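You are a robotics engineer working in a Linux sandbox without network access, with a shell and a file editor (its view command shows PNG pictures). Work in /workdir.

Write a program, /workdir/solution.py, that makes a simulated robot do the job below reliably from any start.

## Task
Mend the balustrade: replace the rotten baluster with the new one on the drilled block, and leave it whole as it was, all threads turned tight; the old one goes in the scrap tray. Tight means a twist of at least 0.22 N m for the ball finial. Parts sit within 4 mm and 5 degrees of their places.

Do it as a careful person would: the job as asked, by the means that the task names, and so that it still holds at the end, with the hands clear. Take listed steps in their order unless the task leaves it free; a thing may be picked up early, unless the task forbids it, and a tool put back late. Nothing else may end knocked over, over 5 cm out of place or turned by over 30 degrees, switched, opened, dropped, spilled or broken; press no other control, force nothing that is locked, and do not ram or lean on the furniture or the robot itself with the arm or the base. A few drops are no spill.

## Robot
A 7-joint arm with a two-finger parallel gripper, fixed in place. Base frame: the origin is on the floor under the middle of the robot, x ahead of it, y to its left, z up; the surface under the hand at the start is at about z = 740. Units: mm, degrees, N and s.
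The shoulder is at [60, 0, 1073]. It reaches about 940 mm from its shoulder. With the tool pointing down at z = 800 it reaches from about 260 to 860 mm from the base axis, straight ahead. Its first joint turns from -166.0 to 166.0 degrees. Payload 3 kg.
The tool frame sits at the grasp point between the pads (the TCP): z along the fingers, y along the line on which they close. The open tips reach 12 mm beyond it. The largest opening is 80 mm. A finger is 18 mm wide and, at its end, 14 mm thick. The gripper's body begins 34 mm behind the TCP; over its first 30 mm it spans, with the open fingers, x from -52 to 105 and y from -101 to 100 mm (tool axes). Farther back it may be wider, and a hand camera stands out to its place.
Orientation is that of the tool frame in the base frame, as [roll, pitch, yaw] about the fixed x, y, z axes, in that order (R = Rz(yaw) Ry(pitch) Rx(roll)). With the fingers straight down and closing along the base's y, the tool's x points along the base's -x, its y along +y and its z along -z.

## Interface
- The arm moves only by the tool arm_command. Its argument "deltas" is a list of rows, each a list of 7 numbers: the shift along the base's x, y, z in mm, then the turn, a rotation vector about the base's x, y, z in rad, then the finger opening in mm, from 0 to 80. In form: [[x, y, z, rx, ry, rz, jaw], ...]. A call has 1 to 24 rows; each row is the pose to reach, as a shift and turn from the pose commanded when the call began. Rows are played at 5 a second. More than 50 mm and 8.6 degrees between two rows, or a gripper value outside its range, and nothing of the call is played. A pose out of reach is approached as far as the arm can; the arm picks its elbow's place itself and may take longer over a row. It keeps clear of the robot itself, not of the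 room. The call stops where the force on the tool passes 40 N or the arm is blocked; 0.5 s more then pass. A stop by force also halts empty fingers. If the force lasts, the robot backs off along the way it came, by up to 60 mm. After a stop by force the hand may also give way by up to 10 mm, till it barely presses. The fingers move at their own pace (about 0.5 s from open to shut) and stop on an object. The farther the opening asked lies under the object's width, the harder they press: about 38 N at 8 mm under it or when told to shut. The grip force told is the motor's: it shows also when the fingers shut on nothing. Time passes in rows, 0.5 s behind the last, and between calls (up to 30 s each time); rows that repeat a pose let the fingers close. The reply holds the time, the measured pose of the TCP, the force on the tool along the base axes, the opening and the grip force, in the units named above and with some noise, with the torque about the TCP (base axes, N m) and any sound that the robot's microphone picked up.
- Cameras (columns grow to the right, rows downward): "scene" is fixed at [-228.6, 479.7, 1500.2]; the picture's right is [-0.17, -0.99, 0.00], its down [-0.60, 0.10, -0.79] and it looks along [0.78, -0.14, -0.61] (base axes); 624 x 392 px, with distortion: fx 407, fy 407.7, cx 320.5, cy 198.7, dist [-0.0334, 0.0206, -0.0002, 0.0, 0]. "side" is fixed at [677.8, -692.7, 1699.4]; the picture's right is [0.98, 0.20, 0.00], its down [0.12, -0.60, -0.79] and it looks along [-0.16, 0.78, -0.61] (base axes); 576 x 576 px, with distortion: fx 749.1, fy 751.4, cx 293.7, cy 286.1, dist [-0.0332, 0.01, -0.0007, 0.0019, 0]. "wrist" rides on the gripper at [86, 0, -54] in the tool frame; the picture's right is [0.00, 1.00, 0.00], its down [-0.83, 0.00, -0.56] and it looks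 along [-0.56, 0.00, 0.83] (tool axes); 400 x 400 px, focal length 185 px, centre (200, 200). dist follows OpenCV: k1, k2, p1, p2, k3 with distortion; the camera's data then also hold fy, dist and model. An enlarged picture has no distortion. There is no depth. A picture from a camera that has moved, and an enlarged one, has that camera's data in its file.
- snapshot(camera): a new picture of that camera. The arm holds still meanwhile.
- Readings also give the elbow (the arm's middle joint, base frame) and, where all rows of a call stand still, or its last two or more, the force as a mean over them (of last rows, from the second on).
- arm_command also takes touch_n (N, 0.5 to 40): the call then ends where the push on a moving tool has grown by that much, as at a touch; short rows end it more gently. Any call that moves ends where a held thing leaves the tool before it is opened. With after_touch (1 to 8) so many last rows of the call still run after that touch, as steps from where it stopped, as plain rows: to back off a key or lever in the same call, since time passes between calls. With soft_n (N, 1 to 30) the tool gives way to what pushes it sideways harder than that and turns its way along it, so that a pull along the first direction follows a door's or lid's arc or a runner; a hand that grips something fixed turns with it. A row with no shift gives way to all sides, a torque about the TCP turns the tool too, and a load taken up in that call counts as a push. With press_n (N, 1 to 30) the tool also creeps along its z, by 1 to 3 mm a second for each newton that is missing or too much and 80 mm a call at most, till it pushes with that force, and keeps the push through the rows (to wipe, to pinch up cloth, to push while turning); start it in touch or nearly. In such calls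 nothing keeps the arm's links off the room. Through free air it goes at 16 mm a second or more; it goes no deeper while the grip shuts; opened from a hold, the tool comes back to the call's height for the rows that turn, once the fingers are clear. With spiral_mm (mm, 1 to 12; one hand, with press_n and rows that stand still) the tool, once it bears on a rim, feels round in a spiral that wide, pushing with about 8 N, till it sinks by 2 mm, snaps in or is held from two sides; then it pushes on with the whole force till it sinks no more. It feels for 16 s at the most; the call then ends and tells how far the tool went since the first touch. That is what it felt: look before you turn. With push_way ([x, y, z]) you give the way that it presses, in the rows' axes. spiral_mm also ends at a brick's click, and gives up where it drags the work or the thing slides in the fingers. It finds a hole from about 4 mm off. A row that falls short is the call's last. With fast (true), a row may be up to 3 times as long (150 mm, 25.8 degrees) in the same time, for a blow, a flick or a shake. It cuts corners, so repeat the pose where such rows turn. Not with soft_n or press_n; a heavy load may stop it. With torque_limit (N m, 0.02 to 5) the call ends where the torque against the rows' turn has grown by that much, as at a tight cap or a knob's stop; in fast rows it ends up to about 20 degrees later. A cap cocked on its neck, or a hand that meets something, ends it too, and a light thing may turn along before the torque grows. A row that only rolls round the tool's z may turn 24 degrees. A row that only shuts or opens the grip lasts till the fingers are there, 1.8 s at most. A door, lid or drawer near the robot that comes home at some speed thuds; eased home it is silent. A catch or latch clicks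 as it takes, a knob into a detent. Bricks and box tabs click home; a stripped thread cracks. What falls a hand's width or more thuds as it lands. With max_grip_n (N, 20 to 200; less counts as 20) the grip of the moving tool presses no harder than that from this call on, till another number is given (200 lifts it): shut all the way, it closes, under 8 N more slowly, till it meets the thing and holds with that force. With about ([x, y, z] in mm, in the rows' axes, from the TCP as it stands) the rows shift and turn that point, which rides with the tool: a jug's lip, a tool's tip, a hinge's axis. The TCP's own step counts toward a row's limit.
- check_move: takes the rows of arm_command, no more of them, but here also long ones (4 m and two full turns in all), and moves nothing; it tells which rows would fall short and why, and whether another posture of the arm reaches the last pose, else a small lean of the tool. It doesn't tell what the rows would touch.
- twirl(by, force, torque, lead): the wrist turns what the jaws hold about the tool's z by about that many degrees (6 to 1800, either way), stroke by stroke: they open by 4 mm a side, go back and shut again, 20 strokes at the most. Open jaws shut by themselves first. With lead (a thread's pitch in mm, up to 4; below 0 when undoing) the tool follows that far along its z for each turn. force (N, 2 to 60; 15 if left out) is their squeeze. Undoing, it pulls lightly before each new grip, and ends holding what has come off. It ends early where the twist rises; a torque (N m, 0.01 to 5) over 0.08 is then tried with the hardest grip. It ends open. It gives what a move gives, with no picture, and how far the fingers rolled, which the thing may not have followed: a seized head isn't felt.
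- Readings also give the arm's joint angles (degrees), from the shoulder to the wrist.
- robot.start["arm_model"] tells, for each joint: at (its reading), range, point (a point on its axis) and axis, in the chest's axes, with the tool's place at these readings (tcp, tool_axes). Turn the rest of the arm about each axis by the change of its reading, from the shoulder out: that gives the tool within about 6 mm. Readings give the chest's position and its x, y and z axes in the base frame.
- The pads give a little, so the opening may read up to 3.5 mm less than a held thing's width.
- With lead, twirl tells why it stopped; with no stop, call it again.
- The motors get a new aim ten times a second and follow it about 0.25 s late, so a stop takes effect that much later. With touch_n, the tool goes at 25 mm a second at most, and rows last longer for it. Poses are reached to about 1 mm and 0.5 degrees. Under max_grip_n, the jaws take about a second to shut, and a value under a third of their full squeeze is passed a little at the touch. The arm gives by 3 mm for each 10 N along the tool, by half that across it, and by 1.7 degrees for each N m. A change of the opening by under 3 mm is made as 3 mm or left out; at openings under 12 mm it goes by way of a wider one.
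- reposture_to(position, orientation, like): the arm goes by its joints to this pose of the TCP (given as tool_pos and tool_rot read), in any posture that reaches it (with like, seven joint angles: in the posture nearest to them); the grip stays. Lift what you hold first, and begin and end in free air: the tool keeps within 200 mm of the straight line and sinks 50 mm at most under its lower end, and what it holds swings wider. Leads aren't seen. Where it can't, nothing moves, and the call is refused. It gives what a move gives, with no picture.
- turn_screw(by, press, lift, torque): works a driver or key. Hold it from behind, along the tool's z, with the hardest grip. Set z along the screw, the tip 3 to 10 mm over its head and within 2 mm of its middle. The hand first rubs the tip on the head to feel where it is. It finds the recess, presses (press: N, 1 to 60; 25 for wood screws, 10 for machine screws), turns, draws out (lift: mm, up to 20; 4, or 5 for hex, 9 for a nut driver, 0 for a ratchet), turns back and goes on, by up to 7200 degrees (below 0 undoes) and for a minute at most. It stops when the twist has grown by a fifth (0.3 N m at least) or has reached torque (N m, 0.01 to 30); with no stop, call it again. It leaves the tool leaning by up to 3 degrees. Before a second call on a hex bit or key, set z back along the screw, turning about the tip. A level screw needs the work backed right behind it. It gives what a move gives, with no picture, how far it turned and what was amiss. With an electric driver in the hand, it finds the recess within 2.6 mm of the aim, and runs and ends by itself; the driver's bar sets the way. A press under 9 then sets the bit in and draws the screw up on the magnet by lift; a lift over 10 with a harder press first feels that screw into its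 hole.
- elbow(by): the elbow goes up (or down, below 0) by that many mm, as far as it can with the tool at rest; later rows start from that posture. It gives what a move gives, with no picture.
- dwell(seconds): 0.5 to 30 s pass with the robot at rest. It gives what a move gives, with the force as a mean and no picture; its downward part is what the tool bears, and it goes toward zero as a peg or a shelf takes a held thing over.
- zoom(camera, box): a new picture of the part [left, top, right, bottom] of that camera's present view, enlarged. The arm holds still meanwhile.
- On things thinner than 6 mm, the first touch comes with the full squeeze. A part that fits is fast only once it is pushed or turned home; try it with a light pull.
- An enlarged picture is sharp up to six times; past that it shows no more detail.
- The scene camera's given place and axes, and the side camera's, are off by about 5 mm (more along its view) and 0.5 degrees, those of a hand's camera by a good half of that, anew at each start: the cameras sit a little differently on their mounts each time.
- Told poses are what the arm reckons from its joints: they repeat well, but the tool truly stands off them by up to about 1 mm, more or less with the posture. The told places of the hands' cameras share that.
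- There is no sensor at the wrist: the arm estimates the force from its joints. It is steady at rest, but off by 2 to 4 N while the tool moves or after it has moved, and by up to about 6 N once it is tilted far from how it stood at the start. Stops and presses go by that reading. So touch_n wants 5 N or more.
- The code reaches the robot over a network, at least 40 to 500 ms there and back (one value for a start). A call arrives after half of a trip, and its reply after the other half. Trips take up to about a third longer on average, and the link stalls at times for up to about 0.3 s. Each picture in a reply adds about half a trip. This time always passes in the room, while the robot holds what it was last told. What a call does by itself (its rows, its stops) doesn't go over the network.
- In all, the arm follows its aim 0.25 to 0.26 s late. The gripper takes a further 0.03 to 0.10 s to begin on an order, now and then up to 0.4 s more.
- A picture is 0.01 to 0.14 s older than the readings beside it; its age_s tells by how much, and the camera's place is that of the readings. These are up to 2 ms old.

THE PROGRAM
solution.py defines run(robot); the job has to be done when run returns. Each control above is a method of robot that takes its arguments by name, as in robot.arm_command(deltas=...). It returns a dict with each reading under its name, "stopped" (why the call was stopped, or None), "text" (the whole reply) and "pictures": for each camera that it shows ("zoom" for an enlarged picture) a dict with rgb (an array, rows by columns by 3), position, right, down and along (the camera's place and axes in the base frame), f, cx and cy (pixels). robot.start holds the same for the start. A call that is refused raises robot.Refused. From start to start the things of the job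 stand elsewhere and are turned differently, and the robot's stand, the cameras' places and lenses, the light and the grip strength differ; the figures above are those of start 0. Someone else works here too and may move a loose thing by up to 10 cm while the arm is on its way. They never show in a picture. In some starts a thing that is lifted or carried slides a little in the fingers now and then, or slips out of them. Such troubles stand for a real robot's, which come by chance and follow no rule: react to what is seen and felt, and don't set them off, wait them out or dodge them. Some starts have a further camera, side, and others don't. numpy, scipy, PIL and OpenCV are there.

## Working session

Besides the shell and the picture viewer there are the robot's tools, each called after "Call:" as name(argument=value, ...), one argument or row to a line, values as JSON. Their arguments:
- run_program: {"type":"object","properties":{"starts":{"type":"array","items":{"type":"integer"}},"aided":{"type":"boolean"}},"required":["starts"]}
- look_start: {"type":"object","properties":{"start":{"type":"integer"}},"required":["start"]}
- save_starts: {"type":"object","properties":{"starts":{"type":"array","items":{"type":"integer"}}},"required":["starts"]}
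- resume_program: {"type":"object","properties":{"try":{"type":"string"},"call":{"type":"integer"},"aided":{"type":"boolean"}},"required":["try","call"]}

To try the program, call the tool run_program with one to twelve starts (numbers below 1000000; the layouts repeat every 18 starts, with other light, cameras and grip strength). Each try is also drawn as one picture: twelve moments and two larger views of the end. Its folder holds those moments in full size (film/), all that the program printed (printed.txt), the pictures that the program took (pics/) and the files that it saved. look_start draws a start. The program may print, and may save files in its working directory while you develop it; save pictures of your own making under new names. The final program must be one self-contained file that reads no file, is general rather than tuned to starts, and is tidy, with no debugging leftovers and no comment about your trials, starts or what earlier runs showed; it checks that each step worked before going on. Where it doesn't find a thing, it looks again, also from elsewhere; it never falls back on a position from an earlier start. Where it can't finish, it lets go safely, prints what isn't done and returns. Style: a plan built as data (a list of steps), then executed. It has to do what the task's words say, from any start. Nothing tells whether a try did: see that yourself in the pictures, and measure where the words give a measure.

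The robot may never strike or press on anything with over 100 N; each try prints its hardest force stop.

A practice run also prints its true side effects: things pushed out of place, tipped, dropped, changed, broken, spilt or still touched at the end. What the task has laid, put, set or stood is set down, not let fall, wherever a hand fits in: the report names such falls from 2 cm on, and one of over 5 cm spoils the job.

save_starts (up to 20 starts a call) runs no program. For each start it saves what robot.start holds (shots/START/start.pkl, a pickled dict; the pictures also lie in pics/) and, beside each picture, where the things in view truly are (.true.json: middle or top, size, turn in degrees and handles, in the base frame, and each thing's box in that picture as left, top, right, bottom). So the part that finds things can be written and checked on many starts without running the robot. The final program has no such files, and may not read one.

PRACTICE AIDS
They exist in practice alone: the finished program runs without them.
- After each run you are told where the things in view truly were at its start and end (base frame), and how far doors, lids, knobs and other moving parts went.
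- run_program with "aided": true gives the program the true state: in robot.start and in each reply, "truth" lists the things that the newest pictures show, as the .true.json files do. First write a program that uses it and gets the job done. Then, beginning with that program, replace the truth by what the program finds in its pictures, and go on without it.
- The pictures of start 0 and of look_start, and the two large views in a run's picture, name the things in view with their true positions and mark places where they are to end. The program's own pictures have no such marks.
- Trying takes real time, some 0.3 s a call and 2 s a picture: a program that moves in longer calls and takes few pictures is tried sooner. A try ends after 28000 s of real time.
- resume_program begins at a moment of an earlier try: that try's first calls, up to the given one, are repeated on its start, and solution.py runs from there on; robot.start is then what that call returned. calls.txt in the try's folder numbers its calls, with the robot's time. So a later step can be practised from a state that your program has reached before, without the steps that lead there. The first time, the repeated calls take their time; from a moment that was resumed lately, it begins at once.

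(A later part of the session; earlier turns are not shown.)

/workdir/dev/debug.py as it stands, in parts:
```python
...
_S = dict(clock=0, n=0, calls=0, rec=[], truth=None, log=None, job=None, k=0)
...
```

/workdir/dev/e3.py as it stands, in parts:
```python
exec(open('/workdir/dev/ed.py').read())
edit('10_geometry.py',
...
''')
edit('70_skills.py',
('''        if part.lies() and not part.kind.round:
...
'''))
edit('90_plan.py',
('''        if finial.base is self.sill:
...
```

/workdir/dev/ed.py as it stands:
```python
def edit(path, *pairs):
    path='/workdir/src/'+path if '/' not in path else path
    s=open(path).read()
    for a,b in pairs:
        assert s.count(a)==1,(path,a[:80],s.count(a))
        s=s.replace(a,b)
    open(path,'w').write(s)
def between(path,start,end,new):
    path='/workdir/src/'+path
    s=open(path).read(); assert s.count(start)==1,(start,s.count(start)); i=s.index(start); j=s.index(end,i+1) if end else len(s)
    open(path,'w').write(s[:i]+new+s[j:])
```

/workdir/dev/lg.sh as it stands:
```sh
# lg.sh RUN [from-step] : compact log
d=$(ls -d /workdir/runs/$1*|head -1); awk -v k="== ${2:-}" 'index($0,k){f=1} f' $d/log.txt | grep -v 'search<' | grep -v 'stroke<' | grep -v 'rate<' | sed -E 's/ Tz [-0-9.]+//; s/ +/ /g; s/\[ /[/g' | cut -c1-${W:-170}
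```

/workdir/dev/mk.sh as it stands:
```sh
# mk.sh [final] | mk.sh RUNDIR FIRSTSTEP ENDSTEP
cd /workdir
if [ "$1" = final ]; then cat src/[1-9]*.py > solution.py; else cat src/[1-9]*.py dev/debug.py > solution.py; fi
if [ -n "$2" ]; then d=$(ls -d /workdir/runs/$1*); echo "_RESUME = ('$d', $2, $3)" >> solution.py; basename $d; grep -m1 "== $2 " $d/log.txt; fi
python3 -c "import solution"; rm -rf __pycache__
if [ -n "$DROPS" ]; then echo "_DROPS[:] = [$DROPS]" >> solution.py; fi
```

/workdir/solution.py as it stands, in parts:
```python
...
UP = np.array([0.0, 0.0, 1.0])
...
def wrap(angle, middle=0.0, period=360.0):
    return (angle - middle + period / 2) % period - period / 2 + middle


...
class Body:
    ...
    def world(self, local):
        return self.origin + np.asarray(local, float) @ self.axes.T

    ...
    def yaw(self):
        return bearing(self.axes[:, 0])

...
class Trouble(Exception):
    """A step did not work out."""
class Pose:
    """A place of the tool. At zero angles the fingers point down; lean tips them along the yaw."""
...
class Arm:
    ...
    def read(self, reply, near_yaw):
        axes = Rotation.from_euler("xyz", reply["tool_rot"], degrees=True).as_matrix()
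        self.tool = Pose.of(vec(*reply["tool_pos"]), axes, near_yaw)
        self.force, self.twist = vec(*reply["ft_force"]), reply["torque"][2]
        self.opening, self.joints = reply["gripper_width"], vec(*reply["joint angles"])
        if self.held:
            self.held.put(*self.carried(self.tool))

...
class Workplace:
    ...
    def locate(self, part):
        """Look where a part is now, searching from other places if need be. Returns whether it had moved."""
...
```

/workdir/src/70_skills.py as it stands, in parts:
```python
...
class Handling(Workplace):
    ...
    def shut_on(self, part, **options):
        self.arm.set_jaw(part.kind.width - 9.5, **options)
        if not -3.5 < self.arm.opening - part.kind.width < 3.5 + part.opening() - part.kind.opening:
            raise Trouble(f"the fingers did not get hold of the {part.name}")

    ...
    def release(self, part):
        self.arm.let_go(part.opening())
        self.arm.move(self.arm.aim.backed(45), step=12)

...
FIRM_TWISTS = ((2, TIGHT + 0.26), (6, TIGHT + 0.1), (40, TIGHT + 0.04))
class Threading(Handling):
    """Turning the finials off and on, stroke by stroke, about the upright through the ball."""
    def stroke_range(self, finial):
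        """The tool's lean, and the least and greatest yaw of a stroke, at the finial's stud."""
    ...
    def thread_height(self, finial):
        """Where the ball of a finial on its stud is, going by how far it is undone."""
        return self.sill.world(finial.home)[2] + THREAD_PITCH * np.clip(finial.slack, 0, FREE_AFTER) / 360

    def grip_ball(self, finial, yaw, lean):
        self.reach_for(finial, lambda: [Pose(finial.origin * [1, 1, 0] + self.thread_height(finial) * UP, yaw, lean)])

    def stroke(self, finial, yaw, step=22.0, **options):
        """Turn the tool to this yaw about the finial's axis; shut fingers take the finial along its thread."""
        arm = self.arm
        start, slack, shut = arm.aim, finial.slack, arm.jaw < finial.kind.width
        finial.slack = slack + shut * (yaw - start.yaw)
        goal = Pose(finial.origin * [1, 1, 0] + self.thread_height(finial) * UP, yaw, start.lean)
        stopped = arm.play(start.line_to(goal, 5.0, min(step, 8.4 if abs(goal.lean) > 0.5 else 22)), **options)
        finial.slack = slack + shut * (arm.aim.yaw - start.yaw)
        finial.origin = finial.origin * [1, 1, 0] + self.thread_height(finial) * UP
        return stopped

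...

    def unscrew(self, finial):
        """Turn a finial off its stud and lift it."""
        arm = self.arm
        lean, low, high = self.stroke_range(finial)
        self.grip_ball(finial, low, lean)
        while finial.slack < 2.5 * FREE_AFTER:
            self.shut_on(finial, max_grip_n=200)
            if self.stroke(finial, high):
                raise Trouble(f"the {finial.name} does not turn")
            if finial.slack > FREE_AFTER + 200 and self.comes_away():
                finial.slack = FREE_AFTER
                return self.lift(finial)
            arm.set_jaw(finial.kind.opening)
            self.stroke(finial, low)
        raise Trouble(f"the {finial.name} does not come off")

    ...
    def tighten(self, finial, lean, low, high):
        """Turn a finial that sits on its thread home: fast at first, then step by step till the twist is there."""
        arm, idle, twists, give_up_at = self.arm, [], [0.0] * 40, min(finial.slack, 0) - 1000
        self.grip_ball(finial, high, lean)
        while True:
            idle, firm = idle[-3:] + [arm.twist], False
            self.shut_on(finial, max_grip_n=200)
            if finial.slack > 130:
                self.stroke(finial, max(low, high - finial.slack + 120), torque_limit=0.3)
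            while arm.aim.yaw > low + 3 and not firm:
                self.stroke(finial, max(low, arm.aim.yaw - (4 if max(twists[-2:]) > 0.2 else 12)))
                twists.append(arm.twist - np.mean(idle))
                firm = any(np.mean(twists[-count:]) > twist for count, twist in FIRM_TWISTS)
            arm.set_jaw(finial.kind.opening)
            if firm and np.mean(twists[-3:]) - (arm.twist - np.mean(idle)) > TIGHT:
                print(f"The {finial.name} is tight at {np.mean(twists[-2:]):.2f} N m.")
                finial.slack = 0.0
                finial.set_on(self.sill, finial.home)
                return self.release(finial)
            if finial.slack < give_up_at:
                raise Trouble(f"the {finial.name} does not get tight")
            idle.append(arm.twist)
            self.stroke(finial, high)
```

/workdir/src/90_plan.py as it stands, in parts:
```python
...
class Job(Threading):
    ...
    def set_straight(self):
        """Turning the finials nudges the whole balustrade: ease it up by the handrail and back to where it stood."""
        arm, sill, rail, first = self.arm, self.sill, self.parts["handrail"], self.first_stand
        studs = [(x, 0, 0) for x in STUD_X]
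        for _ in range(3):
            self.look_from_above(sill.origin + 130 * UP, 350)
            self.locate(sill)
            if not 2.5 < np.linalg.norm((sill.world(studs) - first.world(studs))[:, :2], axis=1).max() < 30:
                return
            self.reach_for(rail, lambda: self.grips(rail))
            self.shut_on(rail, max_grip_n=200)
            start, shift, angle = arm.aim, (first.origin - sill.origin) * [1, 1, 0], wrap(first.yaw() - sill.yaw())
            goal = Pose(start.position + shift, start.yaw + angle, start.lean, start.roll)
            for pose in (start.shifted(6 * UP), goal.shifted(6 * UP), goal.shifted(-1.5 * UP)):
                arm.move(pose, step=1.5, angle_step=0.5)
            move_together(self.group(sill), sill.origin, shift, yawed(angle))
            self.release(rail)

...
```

```bash
cd /workdir && python3 - <<'EOF'
import sys; sys.path.insert(0,'/workdir/dev')
from ed import *
edit('70_skills.py', ('''    def unscrew(self, finial):
        """Turn a finial off its stud and lift it."""
        arm = self.arm
        lean, low, high = self.stroke_range(finial)
        self.grip_ball(finial, low, lean)
''','''    def loosen(self, finial):
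        """Undo a finial slowly, grip by grip, till it turns freely. A quick turn could take the balustrade along."""
        arm = self.arm
        for number in range(10):
            lean, low, high = self.stroke_range(finial)
            self.grip_ball(finial, low + 7 * (number % 4), lean)
            idle, stood, twists = arm.twist, self.sill.yaw(), [0.0]
            self.shut_on(finial, max_grip_n=200)
            while len(twists) <= 8 and sum(twists[-3:]) < 1.2:
                self.stroke(finial, min(high, arm.aim.yaw + 4), step=2, press=2.5)
                twists.append(idle - arm.twist)
            self.stroke(finial, arm.aim.yaw)
            self.release(finial)
            self.locate(finial)
            if np.mean(twists[-3:]) < 0.3 and abs(wrap(self.sill.yaw() - stood)) < 2:
                return
            finial.slack = 0.0
        raise Trouble(f"the {finial.name} does not come loose")

    def unscrew(self, finial):
        """Turn a finial off its stud and lift it."""
        arm = self.arm
        if finial.slack < 30:
            self.loosen(finial)
        lean, low, high = self.stroke_range(finial)
        self.grip_ball(finial, low, lean)
'''),
('''    def stroke(self, finial, yaw, step=22.0, **options):
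        """Turn the tool to this yaw about the finial's axis; shut fingers take the finial along its thread."""
''','''    def stroke(self, finial, yaw, step=22.0, press=0.0, **options):
        """Turn the tool to this yaw about the finial's axis; shut fingers take the finial along its thread.

        With press, the tool aims that many mm too low, and so holds the balustrade down.
        """
'''),
("goal = Pose(finial.origin * [1, 1, 0] + self.thread_height(finial) * UP, yaw, start.lean)","goal = Pose(finial.origin * [1, 1, 0] + (self.thread_height(finial) - press) * UP, yaw, start.lean)"),
('''            idle, firm = idle[-3:] + [arm.twist], False
''','''            idle, firm = idle[-3:] + [arm.twist], []
'''),
('''                firm = any(np.mean(twists[-count:]) > twist for count, twist in FIRM_TWISTS)
''','''                firm = [np.mean(twists[-count:]) for count, twist in FIRM_TWISTS if np.mean(twists[-count:]) > twist]
'''),
("{np.mean(twists[-2:]):.2f} N m", "{firm[0]:.2f} N m"))
edit('90_plan.py', ("if not 2.5 < np.linalg.norm((sill.world(studs) - first.world(studs))[:, :2], axis=1).max() < 30:", "if np.linalg.norm((sill.world(studs) - first.world(studs))[:, :2], axis=1).max() < 2.5:"))
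EOF
sh dev/mk.sh 045_start109 3 4; echo "_JAM = True" >> solution.py; cat >> solution.py <<'EOF'
_loosen = Threading.loosen
def _lo(self, finial):
    a = self.arm; a.read(_S['robot'].start, -31); a.aim = a.tool; a.jaw = 24; self.release(finial); _loosen(self, finial)
Threading.loosen = _lo
EOF
```

```text
045_start109
244.3 #111 == 3 unscrew the second finial
```

Call:
resume_program(
  try="049_start109",
  call=120,
  aided=true,
)

```text
start 109: the program ran to its end; ended at 605 s after 236 calls; force stops 0; side effects: none; picture: runs/056_start109/film.png
truly, at the start (base frame, mm): balustrade sill middle [782.0, 310.0, 846.0], turned -61.0 degrees; baluster middle [743.0, 381.0, 841.0], turned -61.0 degrees; baluster middle [522.0, 147.0, 829.0], turned -54.0 degrees; baluster middle [796.0, 286.0, 841.0], turned -61.0 degrees; baluster middle [822.0, 239.0, 841.0], turned -61.0 degrees; drilled rail middle [782.0, 310.0, 913.0], turned -61.0 degrees; handrail middle [782.0, 310.0, 931.0], turned -61.0 degrees; ball finial middle [716.0, 428.0, 965.0], turned -61.0 degrees; ball finial middle [849.0, 192.0, 965.0], turned -61.0 degrees; rotten baluster middle [769.0, 333.0, 841.0], turned -61.0 degrees; scrap tray top [452.0, 442.0, 744.0], turned -26.0 degrees
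truly, at the end (base frame, mm): balustrade sill middle [813.0, 326.0, 846.0], turned -47.0 degrees; baluster middle [757.0, 385.0, 841.0], turned -47.0 degrees; baluster middle [522.0, 147.0, 829.0], turned -54.0 degrees; baluster middle [831.0, 307.0, 841.0], turned -46.0 degrees; baluster middle [868.0, 267.0, 841.0], turned -47.0 degrees; drilled rail middle [813.0, 326.0, 913.0], turned -47.0 degrees; handrail middle [813.0, 326.0, 931.0], turned -47.0 degrees; ball finial middle [279.0, 451.0, 763.0], turned 129.0 degrees; ball finial middle [692.0, -35.0, 763.0], turned 141.0 degrees; rotten baluster middle [794.0, 346.0, 841.0], turned -47.0 degrees; scrap tray top [452.0, 442.0, 744.0], turned -26.0 degrees; scrap tray middle [452.0, 442.0, 755.0], turned -26.0 degrees; leaflet middle [534.0, 738.0, 873.0], turned -36.0 degrees; drilled block middle [522.0, 147.0, 752.0], turned -54.0 degrees
unscrew the second finial: the second finial does not come loose
The balustrade is mended.
```

```bash
cd /workdir && grep -E 'loosen|!!|second finial 1' runs/056_start109/log.txt | grep -v -E 'hop<|reach_for<|choose' | awk '/loosen<_lo|loosen<un/ && !/shut_on|release|let_go|fit/{for(i=1;i<=NF;i++){if($i=="Tz") t=$(i+1); if($i=="w") w=$(i+1)}; match($0,/F \[[^]]*\]/); f=substr($0,RSTART,RLENGTH); n=split(f,a," "); printf "T%s w%s Fz%s  ", t, w, a[n]; next} /fit.*confirm<locate/{i=index($0,"true"); printf "\n%s %s  ", $1, substr($0,i)} /!!/{print}' | cut -c1-260
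```

```text
T-0.52 w33.5 Fz3.9]  T-0.41 w33.2 Fz3.4]  T-0.81 w32.9 Fz4.7]  T-0.65 w32.9 Fz1.8]  
272.9 true [719.0, 428.0, 965.0] -82.0 0  
274.6 true [719.0, 428.0, 965.0] -82.0 0  T-0.63 w32.9 Fz]  T-0.49 w33.2 Fz]  T-0.5 w33.2 Fz]  T-0.41 w33.2 Fz0.8]  
287.6 true [719.0, 424.0, 965.0] -77.0 0  
288.9 true [719.0, 424.0, 965.0] -77.0 0  T-0.84 w32.9 Fz2.4]  T-0.99 w33.5 Fz2.2]  T-0.85 w33.5 Fz0.4]  
300.0 true [719.0, 424.0, 965.0] -76.0 0  
301.7 true [719.0, 424.0, 965.0] -76.0 0  T-0.84 w33.8 Fz5.4]  T-0.73 w33.8 Fz4.1]  T-0.61 w33.8 Fz0.1]  
312.8 true [719.0, 424.0, 965.0] -76.0 0  
314.8 true [719.0, 424.0, 965.0] -76.0 0  T-0.81 w34.1 Fz2.9]  T-0.68 w33.8 Fz3.7]  T-0.68 w33.8 Fz0.2]  
325.8 true [719.0, 424.0, 965.0] -75.0 0  
327.1 true [719.0, 424.0, 965.0] -75.0 0  T-0.51 w33.8 Fz5.3]  T-0.38 w33.2 Fz3.6]  T-0.67 w32.9 Fz4.8]  T-0.38 w32.9 Fz-0.1]  
339.3 true [719.0, 424.0, 965.0] -74.0 0  
340.8 true [719.0, 424.0, 965.0] -74.0 0  T-0.47 w32.9 Fz4.8]  T-1.19 w33.2 Fz4.3]  T-1.12 w33.2 Fz1.9]  
351.7 true [720.0, 424.0, 965.0] -74.0 0  
353.2 true [720.0, 424.0, 965.0] -74.0 0  T-0.94 w33.5 Fz4.3]  T-0.88 w33.8 Fz4.9]  T-0.72 w33.8 Fz1.9]  
364.5 true [720.0, 424.0, 965.0] -73.0 0  
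366.4 true [720.0, 424.0, 965.0] -73.0 0  T-0.73 w32.9 Fz4.1]  T-0.4 w32.9 Fz3.9]  T-0.31 w32.9 Fz1.1]  
377.5 true [720.0, 425.0, 965.0] -66.0 0  
378.8 true [720.0, 425.0, 965.0] -66.0 0  T-0.38 w32.9 Fz2.2]  T-0.42 w32.9 Fz5.2]  T-0.39 w33.8 Fz4.2]  T-0.32 w33.8 Fz1.1]  
391.0 true [720.0, 425.0, 965.0] -55.0 0  391.0 #249 !! unscrew the second finial: the second finial does not come loose

397.8 true [720.0, 425.0, 965.0] -55.0 0  T-0.37 w33.5 Fz2.4]  T-0.18 w33.5 Fz3.6]  T-0.05 w33.5 Fz4.9]  T-0.14 w33.5 Fz4.3]  T-0.22 w33.5 Fz4.1]  T-0.22 w33.5 Fz3.5]  T-0.06 w33.5 Fz4.2]  T0.05 w33.5 Fz4.6]  T0.1 w33.5 Fz1.3]  
414.4 true [719.0, 425.0, 965.0] -24.0 0  
416.5 true [719.0, 425.0, 965.0] -24.0 0  604.9 #347 !! The balustrade is mended.
```

```bash
cd /workdir && python3 - <<'EOF'
import sys; sys.path.insert(0,'/workdir/dev')
from ed import *
edit('70_skills.py', ("for number in range(10):", "for number in range(15):"))
EOF
awk 'length>120{print FILENAME": "FNR}' src/*.py; sh dev/mk.sh
```

```text
(no output)
```

Call:
run_program(
  starts=[117,118,119,120,121,122,123,124,125,127],
)

```text
start 117: the program ran to its end; ended at 970 s after 587 calls; force stops 0; side effects: none; picture: runs/057_start117/film.png
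truly, at the start (base frame, mm): balustrade sill middle [671.0, 357.0, 846.0], turned -54.0 degrees; baluster middle [623.0, 422.0, 841.0], turned -54.0 degrees; baluster middle [409.0, 327.0, 829.0], turned -57.0 degrees; baluster middle [687.0, 335.0, 841.0], turned -54.0 degrees; baluster middle [719.0, 291.0, 841.0], turned -54.0 degrees; drilled rail middle [671.0, 357.0, 913.0], turned -54.0 degrees; handrail middle [671.0, 357.0, 931.0], turned -54.0 degrees; ball finial middle [591.0, 465.0, 965.0], turned -54.0 degrees; ball finial middle [751.0, 248.0, 965.0], turned -54.0 degrees; rotten baluster middle [655.0, 378.0, 841.0], turned -54.0 degrees; scrap tray top [182.0, 748.0, 744.0], turned -45.0 degrees; cramp wedge middle [741.0, 76.0, 752.0], turned 45.0 degrees
truly, at the end (base frame, mm): balustrade sill middle [671.0, 356.0, 846.0], turned -54.0 degrees; baluster middle [623.0, 421.0, 841.0], turned -54.0 degrees; baluster middle [655.0, 378.0, 841.0], turned -5.0 degrees; baluster middle [687.0, 334.0, 841.0], turned -54.0 degrees; baluster middle [719.0, 291.0, 841.0], turned -54.0 degrees; drilled rail middle [671.0, 356.0, 913.0], turned -54.0 degrees; handrail middle [671.0, 357.0, 931.0], turned 126.0 degrees; ball finial middle [591.0, 465.0, 965.0], turned 43.0 degrees; ball finial middle [751.0, 247.0, 965.0], turned -86.0 degrees; rotten baluster middle [174.0, 740.0, 757.0], turned -45.0 degrees; scrap tray top [182.0, 748.0, 744.0], turned -45.0 degrees
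lift the handrail off: the handrail slipped out
put the drilled rail back: the fingers did not get round the drilled rail
put the drilled rail back: the fingers did not get round the drilled rail
The second finial is tight at 0.67 N m.
The first finial is tight at 0.32 N m.
The balustrade is mended.

start 118: the program ran to its end; ended at 898 s after 356 calls; force stops 0; side effects: none; picture: runs/057_start118/film.png
truly, at the start (base frame, mm): balustrade sill middle [803.0, 238.0, 846.0], turned -71.0 degrees; baluster middle [777.0, 315.0, 841.0], turned -71.0 degrees; baluster middle [595.0, 37.0, 829.0], turned -79.0 degrees; baluster middle [812.0, 212.0, 841.0], turned -71.0 degrees; baluster middle [829.0, 161.0, 841.0], turned -71.0 degrees; drilled rail middle [803.0, 238.0, 913.0], turned -71.0 degrees; handrail middle [803.0, 238.0, 931.0], turned -71.0 degrees; ball finial middle [760.0, 366.0, 965.0], turned -71.0 degrees; ball finial middle [846.0, 110.0, 965.0], turned -71.0 degrees; rotten baluster middle [795.0, 263.0, 841.0], turned -71.0 degrees; scrap tray top [431.0, 332.0, 744.0], turned -176.0 degrees
truly, at the end (base frame, mm): balustrade sill middle [801.0, 242.0, 846.0], turned -71.0 degrees; baluster middle [775.0, 319.0, 841.0], turned -72.0 degrees; baluster middle [739.0, 235.0, 781.0], turned -50.0 degrees; baluster middle [810.0, 216.0, 841.0], turned -72.0 degrees; baluster middle [827.0, 165.0, 841.0], turned -71.0 degrees; drilled rail middle [686.0, 310.0, 763.0], turned -63.0 degrees; handrail middle [582.0, 269.0, 751.0], turned -112.0 degrees; ball finial middle [61.0, 491.0, 763.0], turned 136.0 degrees; ball finial middle [703.0, -171.0, 763.0], turned -164.0 degrees; rotten baluster middle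 [429.0, 335.0, 757.0], turned 4.0 degrees; scrap tray top [431.0, 335.0, 744.0], turned -176.0 degrees
lift the drilled rail off: the drilled rail slipped out
put the new baluster in: the new baluster slipped out
put the new baluster in: the new baluster is not to be found
put the new baluster in: the arm was stopped (the pose was not reached)
put the new baluster in: the arm was stopped (the pose was not reached)
Not done: put the new baluster in; put the drilled rail back; put the handrail back; screw the second finial tight; screw the first finial tight; set the balustrade straight; check the balustrade; stand clear

start 119: the program ran to its end; ended at 657 s after 522 calls; force stops 0; side effects: none; picture: runs/057_start119/film.png
truly, at the start (base frame, mm): balustrade sill middle [670.0, -227.0, 846.0], turned -46.0 degrees; baluster middle [614.0, -169.0, 841.0], turned -46.0 degrees; baluster middle [585.0, -516.0, 829.0], turned -61.0 degrees; baluster middle [689.0, -247.0, 841.0], turned -46.0 degrees; baluster middle [726.0, -286.0, 841.0], turned -46.0 degrees; drilled rail middle [670.0, -227.0, 913.0], turned -46.0 degrees; handrail middle [670.0, -227.0, 931.0], turned -46.0 degrees; ball finial middle [577.0, -130.0, 965.0], turned -46.0 degrees; ball finial middle [763.0, -325.0, 965.0], turned -46.0 degrees; rotten baluster middle [651.0, -208.0, 841.0], turned -46.0 degrees; scrap tray top [608.0, 100.0, 744.0], turned -90.0 degrees
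truly, at the end (base frame, mm): balustrade sill middle [676.0, -95.0, 846.0], turned 27.0 degrees; baluster middle [604.0, -132.0, 841.0], turned 27.0 degrees; baluster middle [585.0, -516.0, 829.0], turned -61.0 degrees; baluster middle [700.0, -83.0, 841.0], turned 27.0 degrees; baluster middle [748.0, -58.0, 841.0], turned 27.0 degrees; drilled rail middle [676.0, -95.0, 913.0], turned 27.0 degrees; handrail middle [676.0, -95.0, 931.0], turned 27.0 degrees; ball finial middle [556.0, -156.0, 965.0], turned 7.0 degrees; ball finial middle [581.0, -389.0, 763.0], turned -35.0 degrees; rotten baluster middle [652.0, -107.0, 841.0], turned 27.0 degrees; scrap tray top [608.0, 100.0, 744.0], turned -90.0 degrees
unscrew the second finial: the fingers did not get hold of the second finial
unscrew the second finial: the arm was stopped (the pose was not reached)
unscrew the second finial: the second finial does not come loose
unscrew the second finial: the second finial does not come loose
Not done: unscrew the second finial; lift the handrail off; lift the drilled rail off; find the rotten baluster; lay the rotten baluster in the tray; put the new baluster in; put the drilled rail back; put the handrail back; screw the second finial tight; screw the first finial tight; set the balustrade straight; check the balustrade; stand clear

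start 120: the program ran to its end; ended at 820 s after 473 calls; force stops 0; side effects: none; picture: runs/057_start120/film.png
truly, at the start (base frame, mm): balustrade sill middle [516.0, 411.0, 846.0], turned -75.0 degrees; baluster middle [495.0, 490.0, 841.0], turned -75.0 degrees; baluster middle [721.0, 227.0, 829.0], turned -67.0 degrees; baluster middle [523.0, 385.0, 841.0], turned -75.0 degrees; baluster middle [537.0, 333.0, 841.0], turned -75.0 degrees; drilled rail middle [516.0, 411.0, 913.0], turned -75.0 degrees; handrail middle [516.0, 411.0, 931.0], turned -75.0 degrees; ball finial middle [481.0, 542.0, 965.0], turned -75.0 degrees; ball finial middle [551.0, 281.0, 965.0], turned -75.0 degrees; rotten baluster middle [509.0, 437.0, 841.0], turned -75.0 degrees; scrap tray top [288.0, 571.0, 744.0], turned -45.0 degrees
truly, at the end (base frame, mm): balustrade sill middle [517.0, 412.0, 846.0], turned -75.0 degrees; baluster middle [496.0, 491.0, 841.0], turned -75.0 degrees; baluster middle [510.0, 439.0, 841.0], turned -12.0 degrees; baluster middle [524.0, 386.0, 841.0], turned -76.0 degrees; baluster middle [538.0, 334.0, 841.0], turned -76.0 degrees; drilled rail middle [516.0, 412.0, 913.0], turned -75.0 degrees; handrail middle [517.0, 412.0, 931.0], turned -75.0 degrees; ball finial middle [482.0, 543.0, 965.0], turned 159.0 degrees; ball finial middle [552.0, 282.0, 965.0], turned 155.0 degrees; rotten baluster middle [282.0, 568.0, 757.0], turned 135.0 degrees; scrap tray top [289.0, 572.0, 744.0], turned -45.0 degrees
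The second finial is tight at 0.49 N m.
The first finial is tight at 0.61 N m.
The balustrade is mended.

start 121: the program ran to its end; ended at 1280 s after 677 calls; force stops 0; side effects: none; picture: runs/057_start121/film.png
truly, at the start (base frame, mm): balustrade sill middle [814.0, 150.0, 846.0], turned -118.0 degrees; baluster middle [852.0, 221.0, 841.0], turned -118.0 degrees; baluster middle [596.0, 176.0, 829.0], turned -55.0 degrees; baluster middle [801.0, 126.0, 841.0], turned -118.0 degrees; baluster middle [775.0, 78.0, 841.0], turned -118.0 degrees; drilled rail middle [814.0, 150.0, 913.0], turned -118.0 degrees; handrail middle [814.0, 150.0, 931.0], turned -118.0 degrees; ball finial middle [877.0, 269.0, 965.0], turned -118.0 degrees; ball finial middle [750.0, 31.0, 965.0], turned -118.0 degrees; rotten baluster middle [826.0, 173.0, 841.0], turned -118.0 degrees; scrap tray top [450.0, 303.0, 744.0], turned 127.0 degrees
truly, at the end (base frame, mm): balustrade sill middle [815.0, 150.0, 846.0], turned -118.0 degrees; baluster middle [853.0, 221.0, 841.0], turned -118.0 degrees; baluster middle [827.0, 174.0, 841.0], turned -41.0 degrees; baluster middle [802.0, 126.0, 841.0], turned -118.0 degrees; baluster middle [777.0, 79.0, 841.0], turned -119.0 degrees; drilled rail middle [815.0, 150.0, 913.0], turned -118.0 degrees; handrail middle [814.0, 150.0, 931.0], turned -118.0 degrees; ball finial middle [878.0, 269.0, 965.0], turned 78.0 degrees; ball finial middle [752.0, 31.0, 965.0], turned -110.0 degrees; rotten baluster middle [444.0, 298.0, 757.0], turned 131.0 degrees; scrap tray top [450.0, 303.0, 744.0], turned 127.0 degrees
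The second finial is tight at 0.51 N m.
The first finial is tight at 0.50 N m.
The balustrade is mended.

start 122: the program ran to its end; ended at 907 s after 488 calls; force stops 1, the hardest at 40 N; side effects: none; picture: runs/057_start122/film.png
truly, at the start (base frame, mm): balustrade sill middle [536.0, 243.0, 846.0], turned 4.0 degrees; baluster middle [456.0, 237.0, 841.0], turned 4.0 degrees; baluster middle [675.0, -28.0, 829.0], turned -70.0 degrees; baluster middle [563.0, 245.0, 841.0], turned 4.0 degrees; baluster middle [617.0, 249.0, 841.0], turned 4.0 degrees; drilled rail middle [536.0, 243.0, 913.0], turned 4.0 degrees; handrail middle [536.0, 243.0, 931.0], turned 4.0 degrees; ball finial middle [402.0, 233.0, 965.0], turned 4.0 degrees; ball finial middle [671.0, 253.0, 965.0], turned 4.0 degrees; rotten baluster middle [509.0, 241.0, 841.0], turned 4.0 degrees; scrap tray top [324.0, 465.0, 744.0], turned -45.0 degrees
truly, at the end (base frame, mm): balustrade sill middle [536.0, 244.0, 846.0], turned 4.0 degrees; baluster middle [455.0, 238.0, 841.0], turned 4.0 degrees; baluster middle [509.0, 242.0, 841.0], turned 86.0 degrees; baluster middle [563.0, 246.0, 841.0], turned 2.0 degrees; baluster middle [617.0, 250.0, 841.0], turned 4.0 degrees; drilled rail middle [536.0, 244.0, 913.0], turned 4.0 degrees; handrail middle [535.0, 244.0, 931.0], turned 4.0 degrees; ball finial middle [401.0, 234.0, 965.0], turned 9.0 degrees; ball finial middle [670.0, 253.0, 965.0], turned -26.0 degrees; rotten baluster middle [316.0, 463.0, 757.0], turned 138.0 degrees; scrap tray top [324.0, 466.0, 744.0], turned -45.0 degrees
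lift the drilled rail off: the drilled rail slipped out
The second finial is tight at 0.34 N m.
The first finial is tight at 0.57 N m.
The balustrade is mended.

start 123: the program ran to its end; ended at 905 s after 483 calls; force stops 0; side effects: none; picture: runs/057_start123/film.png
truly, at the start (base frame, mm): balustrade sill middle [220.0, -451.0, 846.0], turned -85.0 degrees; baluster middle [213.0, -371.0, 841.0], turned -85.0 degrees; baluster middle [109.0, -619.0, 829.0], turned -143.0 degrees; baluster middle [223.0, -478.0, 841.0], turned -85.0 degrees; baluster middle [227.0, -532.0, 841.0], turned -85.0 degrees; drilled rail middle [220.0, -451.0, 913.0], turned -85.0 degrees; handrail middle [220.0, -451.0, 931.0], turned -85.0 degrees; ball finial middle [209.0, -317.0, 965.0], turned -85.0 degrees; ball finial middle [232.0, -586.0, 965.0], turned -85.0 degrees; rotten baluster middle [218.0, -425.0, 841.0], turned -85.0 degrees; scrap tray top [395.0, -253.0, 744.0], turned -135.0 degrees
truly, at the end (base frame, mm): balustrade sill middle [221.0, -452.0, 846.0], turned -85.0 degrees; baluster middle [214.0, -371.0, 841.0], turned -85.0 degrees; baluster middle [219.0, -426.0, 841.0], turned -163.0 degrees; baluster middle [223.0, -479.0, 841.0], turned -85.0 degrees; baluster middle [228.0, -532.0, 841.0], turned -85.0 degrees; drilled rail middle [222.0, -452.0, 913.0], turned -85.0 degrees; handrail middle [221.0, -453.0, 931.0], turned -85.0 degrees; ball finial middle [210.0, -317.0, 965.0], turned 23.0 degrees; ball finial middle [232.0, -587.0, 965.0], turned 86.0 degrees; rotten baluster middle [395.0, -252.0, 757.0], turned 45.0 degrees; scrap tray top [394.0, -252.0, 744.0], turned -135.0 degrees
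The second finial is tight at 0.52 N m.
The first finial is tight at 0.33 N m.
The balustrade is mended.

start 124: the program ran to its end; ended at 1481 s after 627 calls; force stops 0; side effects: grille finial on the floor; picture: runs/057_start124/film.png
truly, at the start (base frame, mm): balustrade sill middle [587.0, 380.0, 846.0], turned -105.0 degrees; baluster middle [608.0, 458.0, 841.0], turned -105.0 degrees; baluster middle [751.0, 48.0, 829.0], turned -62.0 degrees; baluster middle [580.0, 353.0, 841.0], turned -105.0 degrees; baluster middle [566.0, 301.0, 841.0], turned -105.0 degrees; drilled rail middle [587.0, 380.0, 913.0], turned -105.0 degrees; handrail middle [587.0, 380.0, 931.0], turned -105.0 degrees; ball finial middle [622.0, 510.0, 965.0], turned -105.0 degrees; ball finial middle [552.0, 249.0, 965.0], turned -105.0 degrees; rotten baluster middle [594.0, 406.0, 841.0], turned -105.0 degrees; scrap tray top [395.0, 536.0, 744.0], turned -45.0 degrees
truly, at the end (base frame, mm): balustrade sill middle [586.0, 385.0, 846.0], turned -106.0 degrees; baluster middle [608.0, 463.0, 841.0], turned -106.0 degrees; baluster middle [593.0, 411.0, 841.0], turned 114.0 degrees; baluster middle [578.0, 359.0, 841.0], turned -106.0 degrees; baluster middle [563.0, 308.0, 841.0], turned -106.0 degrees; drilled rail middle [586.0, 385.0, 913.0], turned -106.0 degrees; handrail middle [586.0, 386.0, 931.0], turned -106.0 degrees; ball finial middle [35.0, 592.0, 16.0], turned -165.0 degrees; ball finial middle [623.0, 515.0, 965.0], turned 51.0 degrees; rotten baluster middle [396.0, 541.0, 757.0], turned 136.0 degrees; scrap tray top [401.0, 541.0, 744.0], turned -45.0 degrees
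put the new baluster in: the new baluster slipped out
screw the second finial tight: the second finial slipped out
The second finial is tight at 0.48 N m.
screw the first finial tight: the first finial is not to be found
screw the first finial tight: the first finial is not to be found
screw the first finial tight: the first finial is not to be found
screw the first finial tight: the first finial is not to be found
Not done: screw the first finial tight; set the balustrade straight; check the balustrade; stand clear

start 125: the program ran to its end; ended at 1156 s after 612 calls; force stops 0; side effects: grille sill is still touched; picture: runs/057_start125/film.png
truly, at the start (base frame, mm): balustrade sill middle [491.0, 188.0, 846.0], turned -47.0 degrees; baluster middle [435.0, 248.0, 841.0], turned -47.0 degrees; baluster middle [747.0, 67.0, 829.0], turned -26.0 degrees; baluster middle [509.0, 169.0, 841.0], turned -47.0 degrees; baluster middle [546.0, 129.0, 841.0], turned -47.0 degrees; drilled rail middle [491.0, 188.0, 913.0], turned -47.0 degrees; handrail middle [491.0, 188.0, 931.0], turned -47.0 degrees; ball finial middle [398.0, 287.0, 965.0], turned -47.0 degrees; ball finial middle [583.0, 90.0, 965.0], turned -47.0 degrees; rotten baluster middle [472.0, 208.0, 841.0], turned -47.0 degrees; scrap tray top [289.0, 430.0, 744.0], turned -45.0 degrees
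truly, at the end (base frame, mm): balustrade sill middle [292.0, 192.0, 846.0], turned -136.0 degrees; baluster middle [350.0, 249.0, 841.0], turned -136.0 degrees; baluster middle [311.0, 211.0, 841.0], turned -28.0 degrees; baluster middle [273.0, 174.0, 841.0], turned -137.0 degrees; baluster middle [234.0, 136.0, 841.0], turned -136.0 degrees; drilled rail middle [291.0, 192.0, 913.0], turned -136.0 degrees; handrail middle [292.0, 193.0, 931.0], turned -136.0 degrees; ball finial middle [389.0, 286.0, 965.0], turned 113.0 degrees; ball finial middle [681.0, -150.0, 763.0], turned 24.0 degrees; rotten baluster middle [285.0, 428.0, 757.0], turned -41.0 degrees; scrap tray top [289.0, 430.0, 744.0], turned -45.0 degrees
The second finial is tight at 0.56 N m.
screw the first finial tight: the sill is not to be seen
screw the first finial tight: the sill is not to be seen
screw the first finial tight: the sill is not to be seen
screw the first finial tight: the sill is not to be seen
Not done: screw the first finial tight; set the balustrade straight; check the balustrade; stand clear

start 127: the program ran to its end; ended at 1193 s after 598 calls; force stops 0; side effects: none; picture: runs/057_start127/film.png
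truly, at the start (base frame, mm): balustrade sill middle [782.0, 310.0, 846.0], turned -61.0 degrees; baluster middle [743.0, 381.0, 841.0], turned -61.0 degrees; baluster middle [522.0, 147.0, 829.0], turned -54.0 degrees; baluster middle [796.0, 286.0, 841.0], turned -61.0 degrees; baluster middle [822.0, 239.0, 841.0], turned -61.0 degrees; drilled rail middle [782.0, 310.0, 913.0], turned -61.0 degrees; handrail middle [782.0, 310.0, 931.0], turned -61.0 degrees; ball finial middle [716.0, 428.0, 965.0], turned -61.0 degrees; ball finial middle [849.0, 192.0, 965.0], turned -61.0 degrees; rotten baluster middle [769.0, 333.0, 841.0], turned -61.0 degrees; scrap tray top [452.0, 442.0, 744.0], turned -26.0 degrees; scrap tray middle [452.0, 442.0, 755.0], turned -26.0 degrees
truly, at the end (base frame, mm): balustrade sill middle [784.0, 310.0, 846.0], turned -61.0 degrees; baluster middle [745.0, 381.0, 841.0], turned -61.0 degrees; baluster middle [771.0, 334.0, 841.0], turned 16.0 degrees; baluster middle [797.0, 286.0, 841.0], turned -61.0 degrees; baluster middle [824.0, 239.0, 841.0], turned -61.0 degrees; drilled rail middle [784.0, 310.0, 913.0], turned -61.0 degrees; handrail middle [783.0, 311.0, 931.0], turned -61.0 degrees; ball finial middle [719.0, 428.0, 965.0], turned -100.0 degrees; ball finial middle [850.0, 192.0, 965.0], turned -123.0 degrees; rotten baluster middle [452.0, 443.0, 757.0], turned -26.0 degrees; scrap tray top [452.0, 443.0, 744.0], turned -26.0 degrees; drilled block middle [522.0, 147.0, 752.0], turned -54.0 degrees
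The second finial is tight at 0.33 N m.
The first finial is tight at 0.54 N m.
The balustrade is mended.
```

```bash
cd /workdir; W=175 sh dev/lg.sh 057_start119 3 > /tmp/a; awk '/== 3 /{f=1} f' runs/057_start119/log.txt | grep -v 'search<' | sed -E 's/ +/ /g; s/\[ /[/g; s/ J .*//' | cut -c1-170 | head -64
```

```text
173.3 #88 == 3 unscrew the second finial
173.3 #88 choose reach_for 5 [-114.4 0. 0. ]
179.2 #89 hop<travel<reach_for 24 [580.3 -187. 1038.4] F [-1.3 -1. 0.5] Tz 0.03 w 51.7
181.3 #90 hop<travel<reach_for 7 [572. -130.8 1034.1] F [-1.1 -0.1 1. ] Tz -0.02 w 51.7
181.3 #91 fit10 confirm<locate v16 sill 8 0.82 [667.5 -226.5 739.1] yaw 134.2 tilt 0.1 d [0.9 1.7 0.6] 
181.3 #91 fit11 confirm<locate v16 second finial 1 0.79 [573.5 -129.5 969.9] yaw 134.2 tilt 0.1 d [-0. -0.1 0.3] 
182.8 #92 hop<reach_for<grip_ball 2 [572.5 -128.7 1011.2] F [-2.1 -0.5 0.6] Tz -0.03 w 51.7
185.6 #93 reach_for<grip_ball<loosen 9 {'touch_n': 8} [573.2 -128.9 970.1] F [-1.1 0.6 0.6] Tz -0.02 w 51.7
185.6 #94 fit12 confirm<reach_for v17 second finial 1 0.83 [573.5 -129.4 970.3] yaw 134.2 tilt 0.1 d [0. 0.2 0.4] 
186.8 #95 move<reach_for<grip_ball 1 [573.2 -128.9 970.2] F [-1.2 0.4 0.7] Tz -0.01 w 51.7
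187.9 #96 shut_on<loosen<unscrew 1 {'max_grip_n': 200} [574.4 -127.8 972.4] F [2. 6. 8.1] Tz -0.26 w 53.0
187.9 #96 !! unscrew the second finial: the fingers did not get hold of the second finial
189.4 #97 recover<g<attempt 1 [573.7 -127.4 974.2] F [-1.8 0.4 0. ] Tz -0.01 w 71.1
190.9 #98 move<recover<g 4 [572.6 -128.7 1014.6] F [-0.7 -0.5 0.1] Tz 0.04 w 71.1
190.9 #98 !! unscrew the second finial: the arm was stopped (the pose was not reached)
191.9 #99 recover<g<attempt 1 [572.6 -128.9 1014.7] F [-0.2 0.4 0.6] Tz 0.03 w 80.1
193.4 #100 move<recover<g 4 [573. -128.9 1060.1] F [-1.2 -0.2 0.6] Tz -0.09 w 80.1
193.4 #100 == 3 unscrew the second finial
193.4 #100 choose reach_for 5 [-114.1 0. 0. ]
194.8 #101 hop<travel<reach_for 2 [574.5 -129.1 1034.6] F [-2.2 -0.4 1.1] Tz -0.01 w 52.0
194.8 #102 fit13 confirm<locate v18 sill 8 0.80 [666.7 -225.5 739.1] yaw 134.5 tilt 0.1 d [-0.9 1. -0. ] 
194.8 #102 fit14 confirm<locate v18 second finial 1 0.75 [572.3 -128.7 970.5] yaw 134.5 tilt 0.1 d [0.3 0.2 0.2] 
196.3 #103 hop<reach_for<grip_ball 2 [573.1 -128.9 1011. ] F [0. -1.9 0.7] Tz -0.02 w 52.0
199.2 #104 reach_for<grip_ball<loosen 9 {'touch_n': 8} [572.9 -128.7 970.3] F [-1. -1. 0.9] Tz 0.07 w 52.0
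199.2 #105 fit15 confirm<reach_for v19 second finial 1 0.75 [572.2 -128.8 970.1] yaw 134.5 tilt 0.1 d [-0.1 -0.1 -0.4] 
200.4 #106 move<reach_for<grip_ball 1 [572.9 -128.7 970.3] F [-1. -1. 1.] Tz 0.06 w 52.0
201.5 #107 shut_on<loosen<unscrew 1 {'max_grip_n': 200} [572.9 -128.6 970.4] F [-0.9 -0.9 2.7] Tz 0.28 w 32.3
202.5 #108 loosen<unscrew<take_off_finial 2 [573.2 -127.8 970.3] F [-1.9 3.8 7.1] Tz -0.37 w 32.1
203.6 #109 loosen<unscrew<take_off_finial 2 [573.1 -128.3 970.3] F [-3.2 2.9 7.4] Tz -0.74 w 32.1
204.5 #110 loosen<unscrew<take_off_finial 1 [572.9 -128.7 970.4] F [0.3 0.9 0.5] Tz -0.36 w 32.1
205.6 #111 let_go<release<loosen 1 [572.6 -129.1 970.1] F [-1.1 -0.8 0. ] Tz -0.08 w 52.2
207.2 #112 move<release<loosen 4 [572.2 -128.9 1014.7] F [-0.2 -0.4 0.2] Tz -0.14 w 52.2
207.2 #113 fit16 confirm<locate v20 sill 8 0.84 [666.4 -225.7 738.7] yaw 134.7 tilt 0.1 d [-0.3 -0.2 -0.4] 
207.2 #113 fit17 confirm<locate v20 second finial 1 0.79 [571.4 -129.8 969.7] yaw 134.7 tilt 0.1 d [-0.2 -0.5 0.5] 
207.2 #113 choose reach_for 17 [-107.2 0. 0. ]
208.8 #114 hop<travel<reach_for 1 [572.5 -129.9 1034.2] F [-2.4 -1.2 0.9] Tz -0.01 w 52.2
208.8 #115 fit18 confirm<locate v21 sill 8 0.84 [666.1 -225.8 738.7] yaw 134.7 tilt 0.1 d [-0.3 -0.1 -0. ] 
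208.8 #115 fit19 confirm<locate v21 second finial 1 0.77 [571.2 -129.5 969.9] yaw 134.7 tilt 0.1 d [-0.1 0.2 0.2] 
210.3 #116 hop<reach_for<grip_ball 2 [571.7 -129.7 1011.6] F [-0.7 -0.2 -0.1] Tz 0.09 w 52.2
213.2 #117 reach_for<grip_ball<loosen 9 {'touch_n': 8} [571.8 -129.6 969.6] F [-1.1 -0.5 0. ] Tz 0.0 w 52.2
213.2 #118 fit20 confirm<reach_for v22 second finial 1 0.78 [571.6 -128.9 970.1] yaw 134.7 tilt 0.1 d [0.5 0.6 0.3] 
214.3 #119 move<reach_for<grip_ball 1 [571.7 -129.6 969.7] F [-1.1 -0.4 -0.1] Tz 0.01 w 52.2
215.4 #120 shut_on<loosen<unscrew 1 {'max_grip_n': 200} [571.9 -129.7 969.9] F [0.2 -0.7 -0.3] Tz -0.12 w 32.5
216.5 #121 loosen<unscrew<take_off_finial 2 [571.8 -130.2 969.8] F [-2.6 -0.1 6.3] Tz -0.89 w 32.6
217.6 #122 loosen<unscrew<take_off_finial 2 [571.9 -131. 970.1] F [-1.7 -2.5 4.9] Tz -0.87 w 33.0
218.4 #123 loosen<unscrew<take_off_finial 1 [571.9 -131. 970.1] F [-1. -4. 0.9] Tz -0.74 w 33.0
220.0 #124 let_go<release<loosen 1 [571.9 -131. 970.1] F [-0.8 -0.1 -0.2] Tz -0.03 w 51.9
221.4 #125 move<release<loosen 4 [571.9 -128.9 1014.5] F [-1.4 -0.2 -0.3] Tz -0.09 w 51.9
221.4 #126 fit21 confirm<locate v23 sill 8 0.76 [666.3 -225.3 738.5] yaw 135.1 tilt 0.1 d [0.2 0.5 -0.1] 
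221.4 #126 fit22 confirm<locate v23 second finial 1 0.80 [570.8 -129.8 969.7] yaw 135.1 tilt 0.1 d [-0.3 -0.6 0.6] 
221.4 #126 choose reach_for 17 [-100.2 0. 0. ]
223.0 #127 hop<travel<reach_for 1 [571. -129.8 1034.3] F [-1.1 -0.1 0.8] Tz -0.03 w 51.9
223.0 #128 fit23 confirm<locate v24 sill 8 0.84 [666.3 -225.3 738.5] yaw 135.1 tilt 0.1 d [0. -0. -0.] 
223.0 #128 fit24 confirm<locate v24 second finial 1 0.84 [570.7 -129.5 969.9] yaw 135.1 tilt 0.1 d [-0.2 0.2 0.2] 
224.5 #129 hop<reach_for<grip_ball 2 [571.2 -129.9 1011.2] F [-0.8 -1.1 0. ] Tz 0.07 w 51.9
227.5 #130 reach_for<grip_ball<loosen 9 {'touch_n': 8} [571.7 -129.7 969.3] F [-1.8 -0.4 0.9] Tz 0.05 w 51.9
227.5 #131 fit25 confirm<reach_for v25 second finial 1 0.83 [570.7 -129. 970. ] yaw 135.1 tilt 0.1 d [-0. 0.5 0.2] 
228.7 #132 move<reach_for<grip_ball 1 [571.6 -129.7 969.4] F [-1.9 -0.3 1. ] Tz 0.05 w 51.9
229.8 #133 shut_on<loosen<unscrew 1 {'max_grip_n': 200} [571.2 -129.3 969.4] F [-0.4 -0.3 0.4] Tz -0.01 w 33.5
230.9 #134 loosen<unscrew<take_off_finial 2 [571.3 -129.2 969.7] F [-3.3 1.1 7. ] Tz -0.85 w 33.3
231.9 #135 loosen<unscrew<take_off_finial 2 [571.3 -129.7 970.1] F [-2.7 1.4 7.7] Tz -0.71 w 33.3
232.8 #136 loosen<unscrew<take_off_finial 1 [571.3 -129.7 970.1] F [-1.1 0.5 4.3] Tz -0.64 w 33.2
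233.7 #137 let_go<release<loosen 1 [571. -129.8 969. ] F [-1. -0.5 0.3] Tz -0.02 w 52.2
235.2 #138 move<release<loosen 4 [570.9 -129.6 1014.4] F [-0.4 -1.2 1. ] Tz -0.13 w 52.2
```

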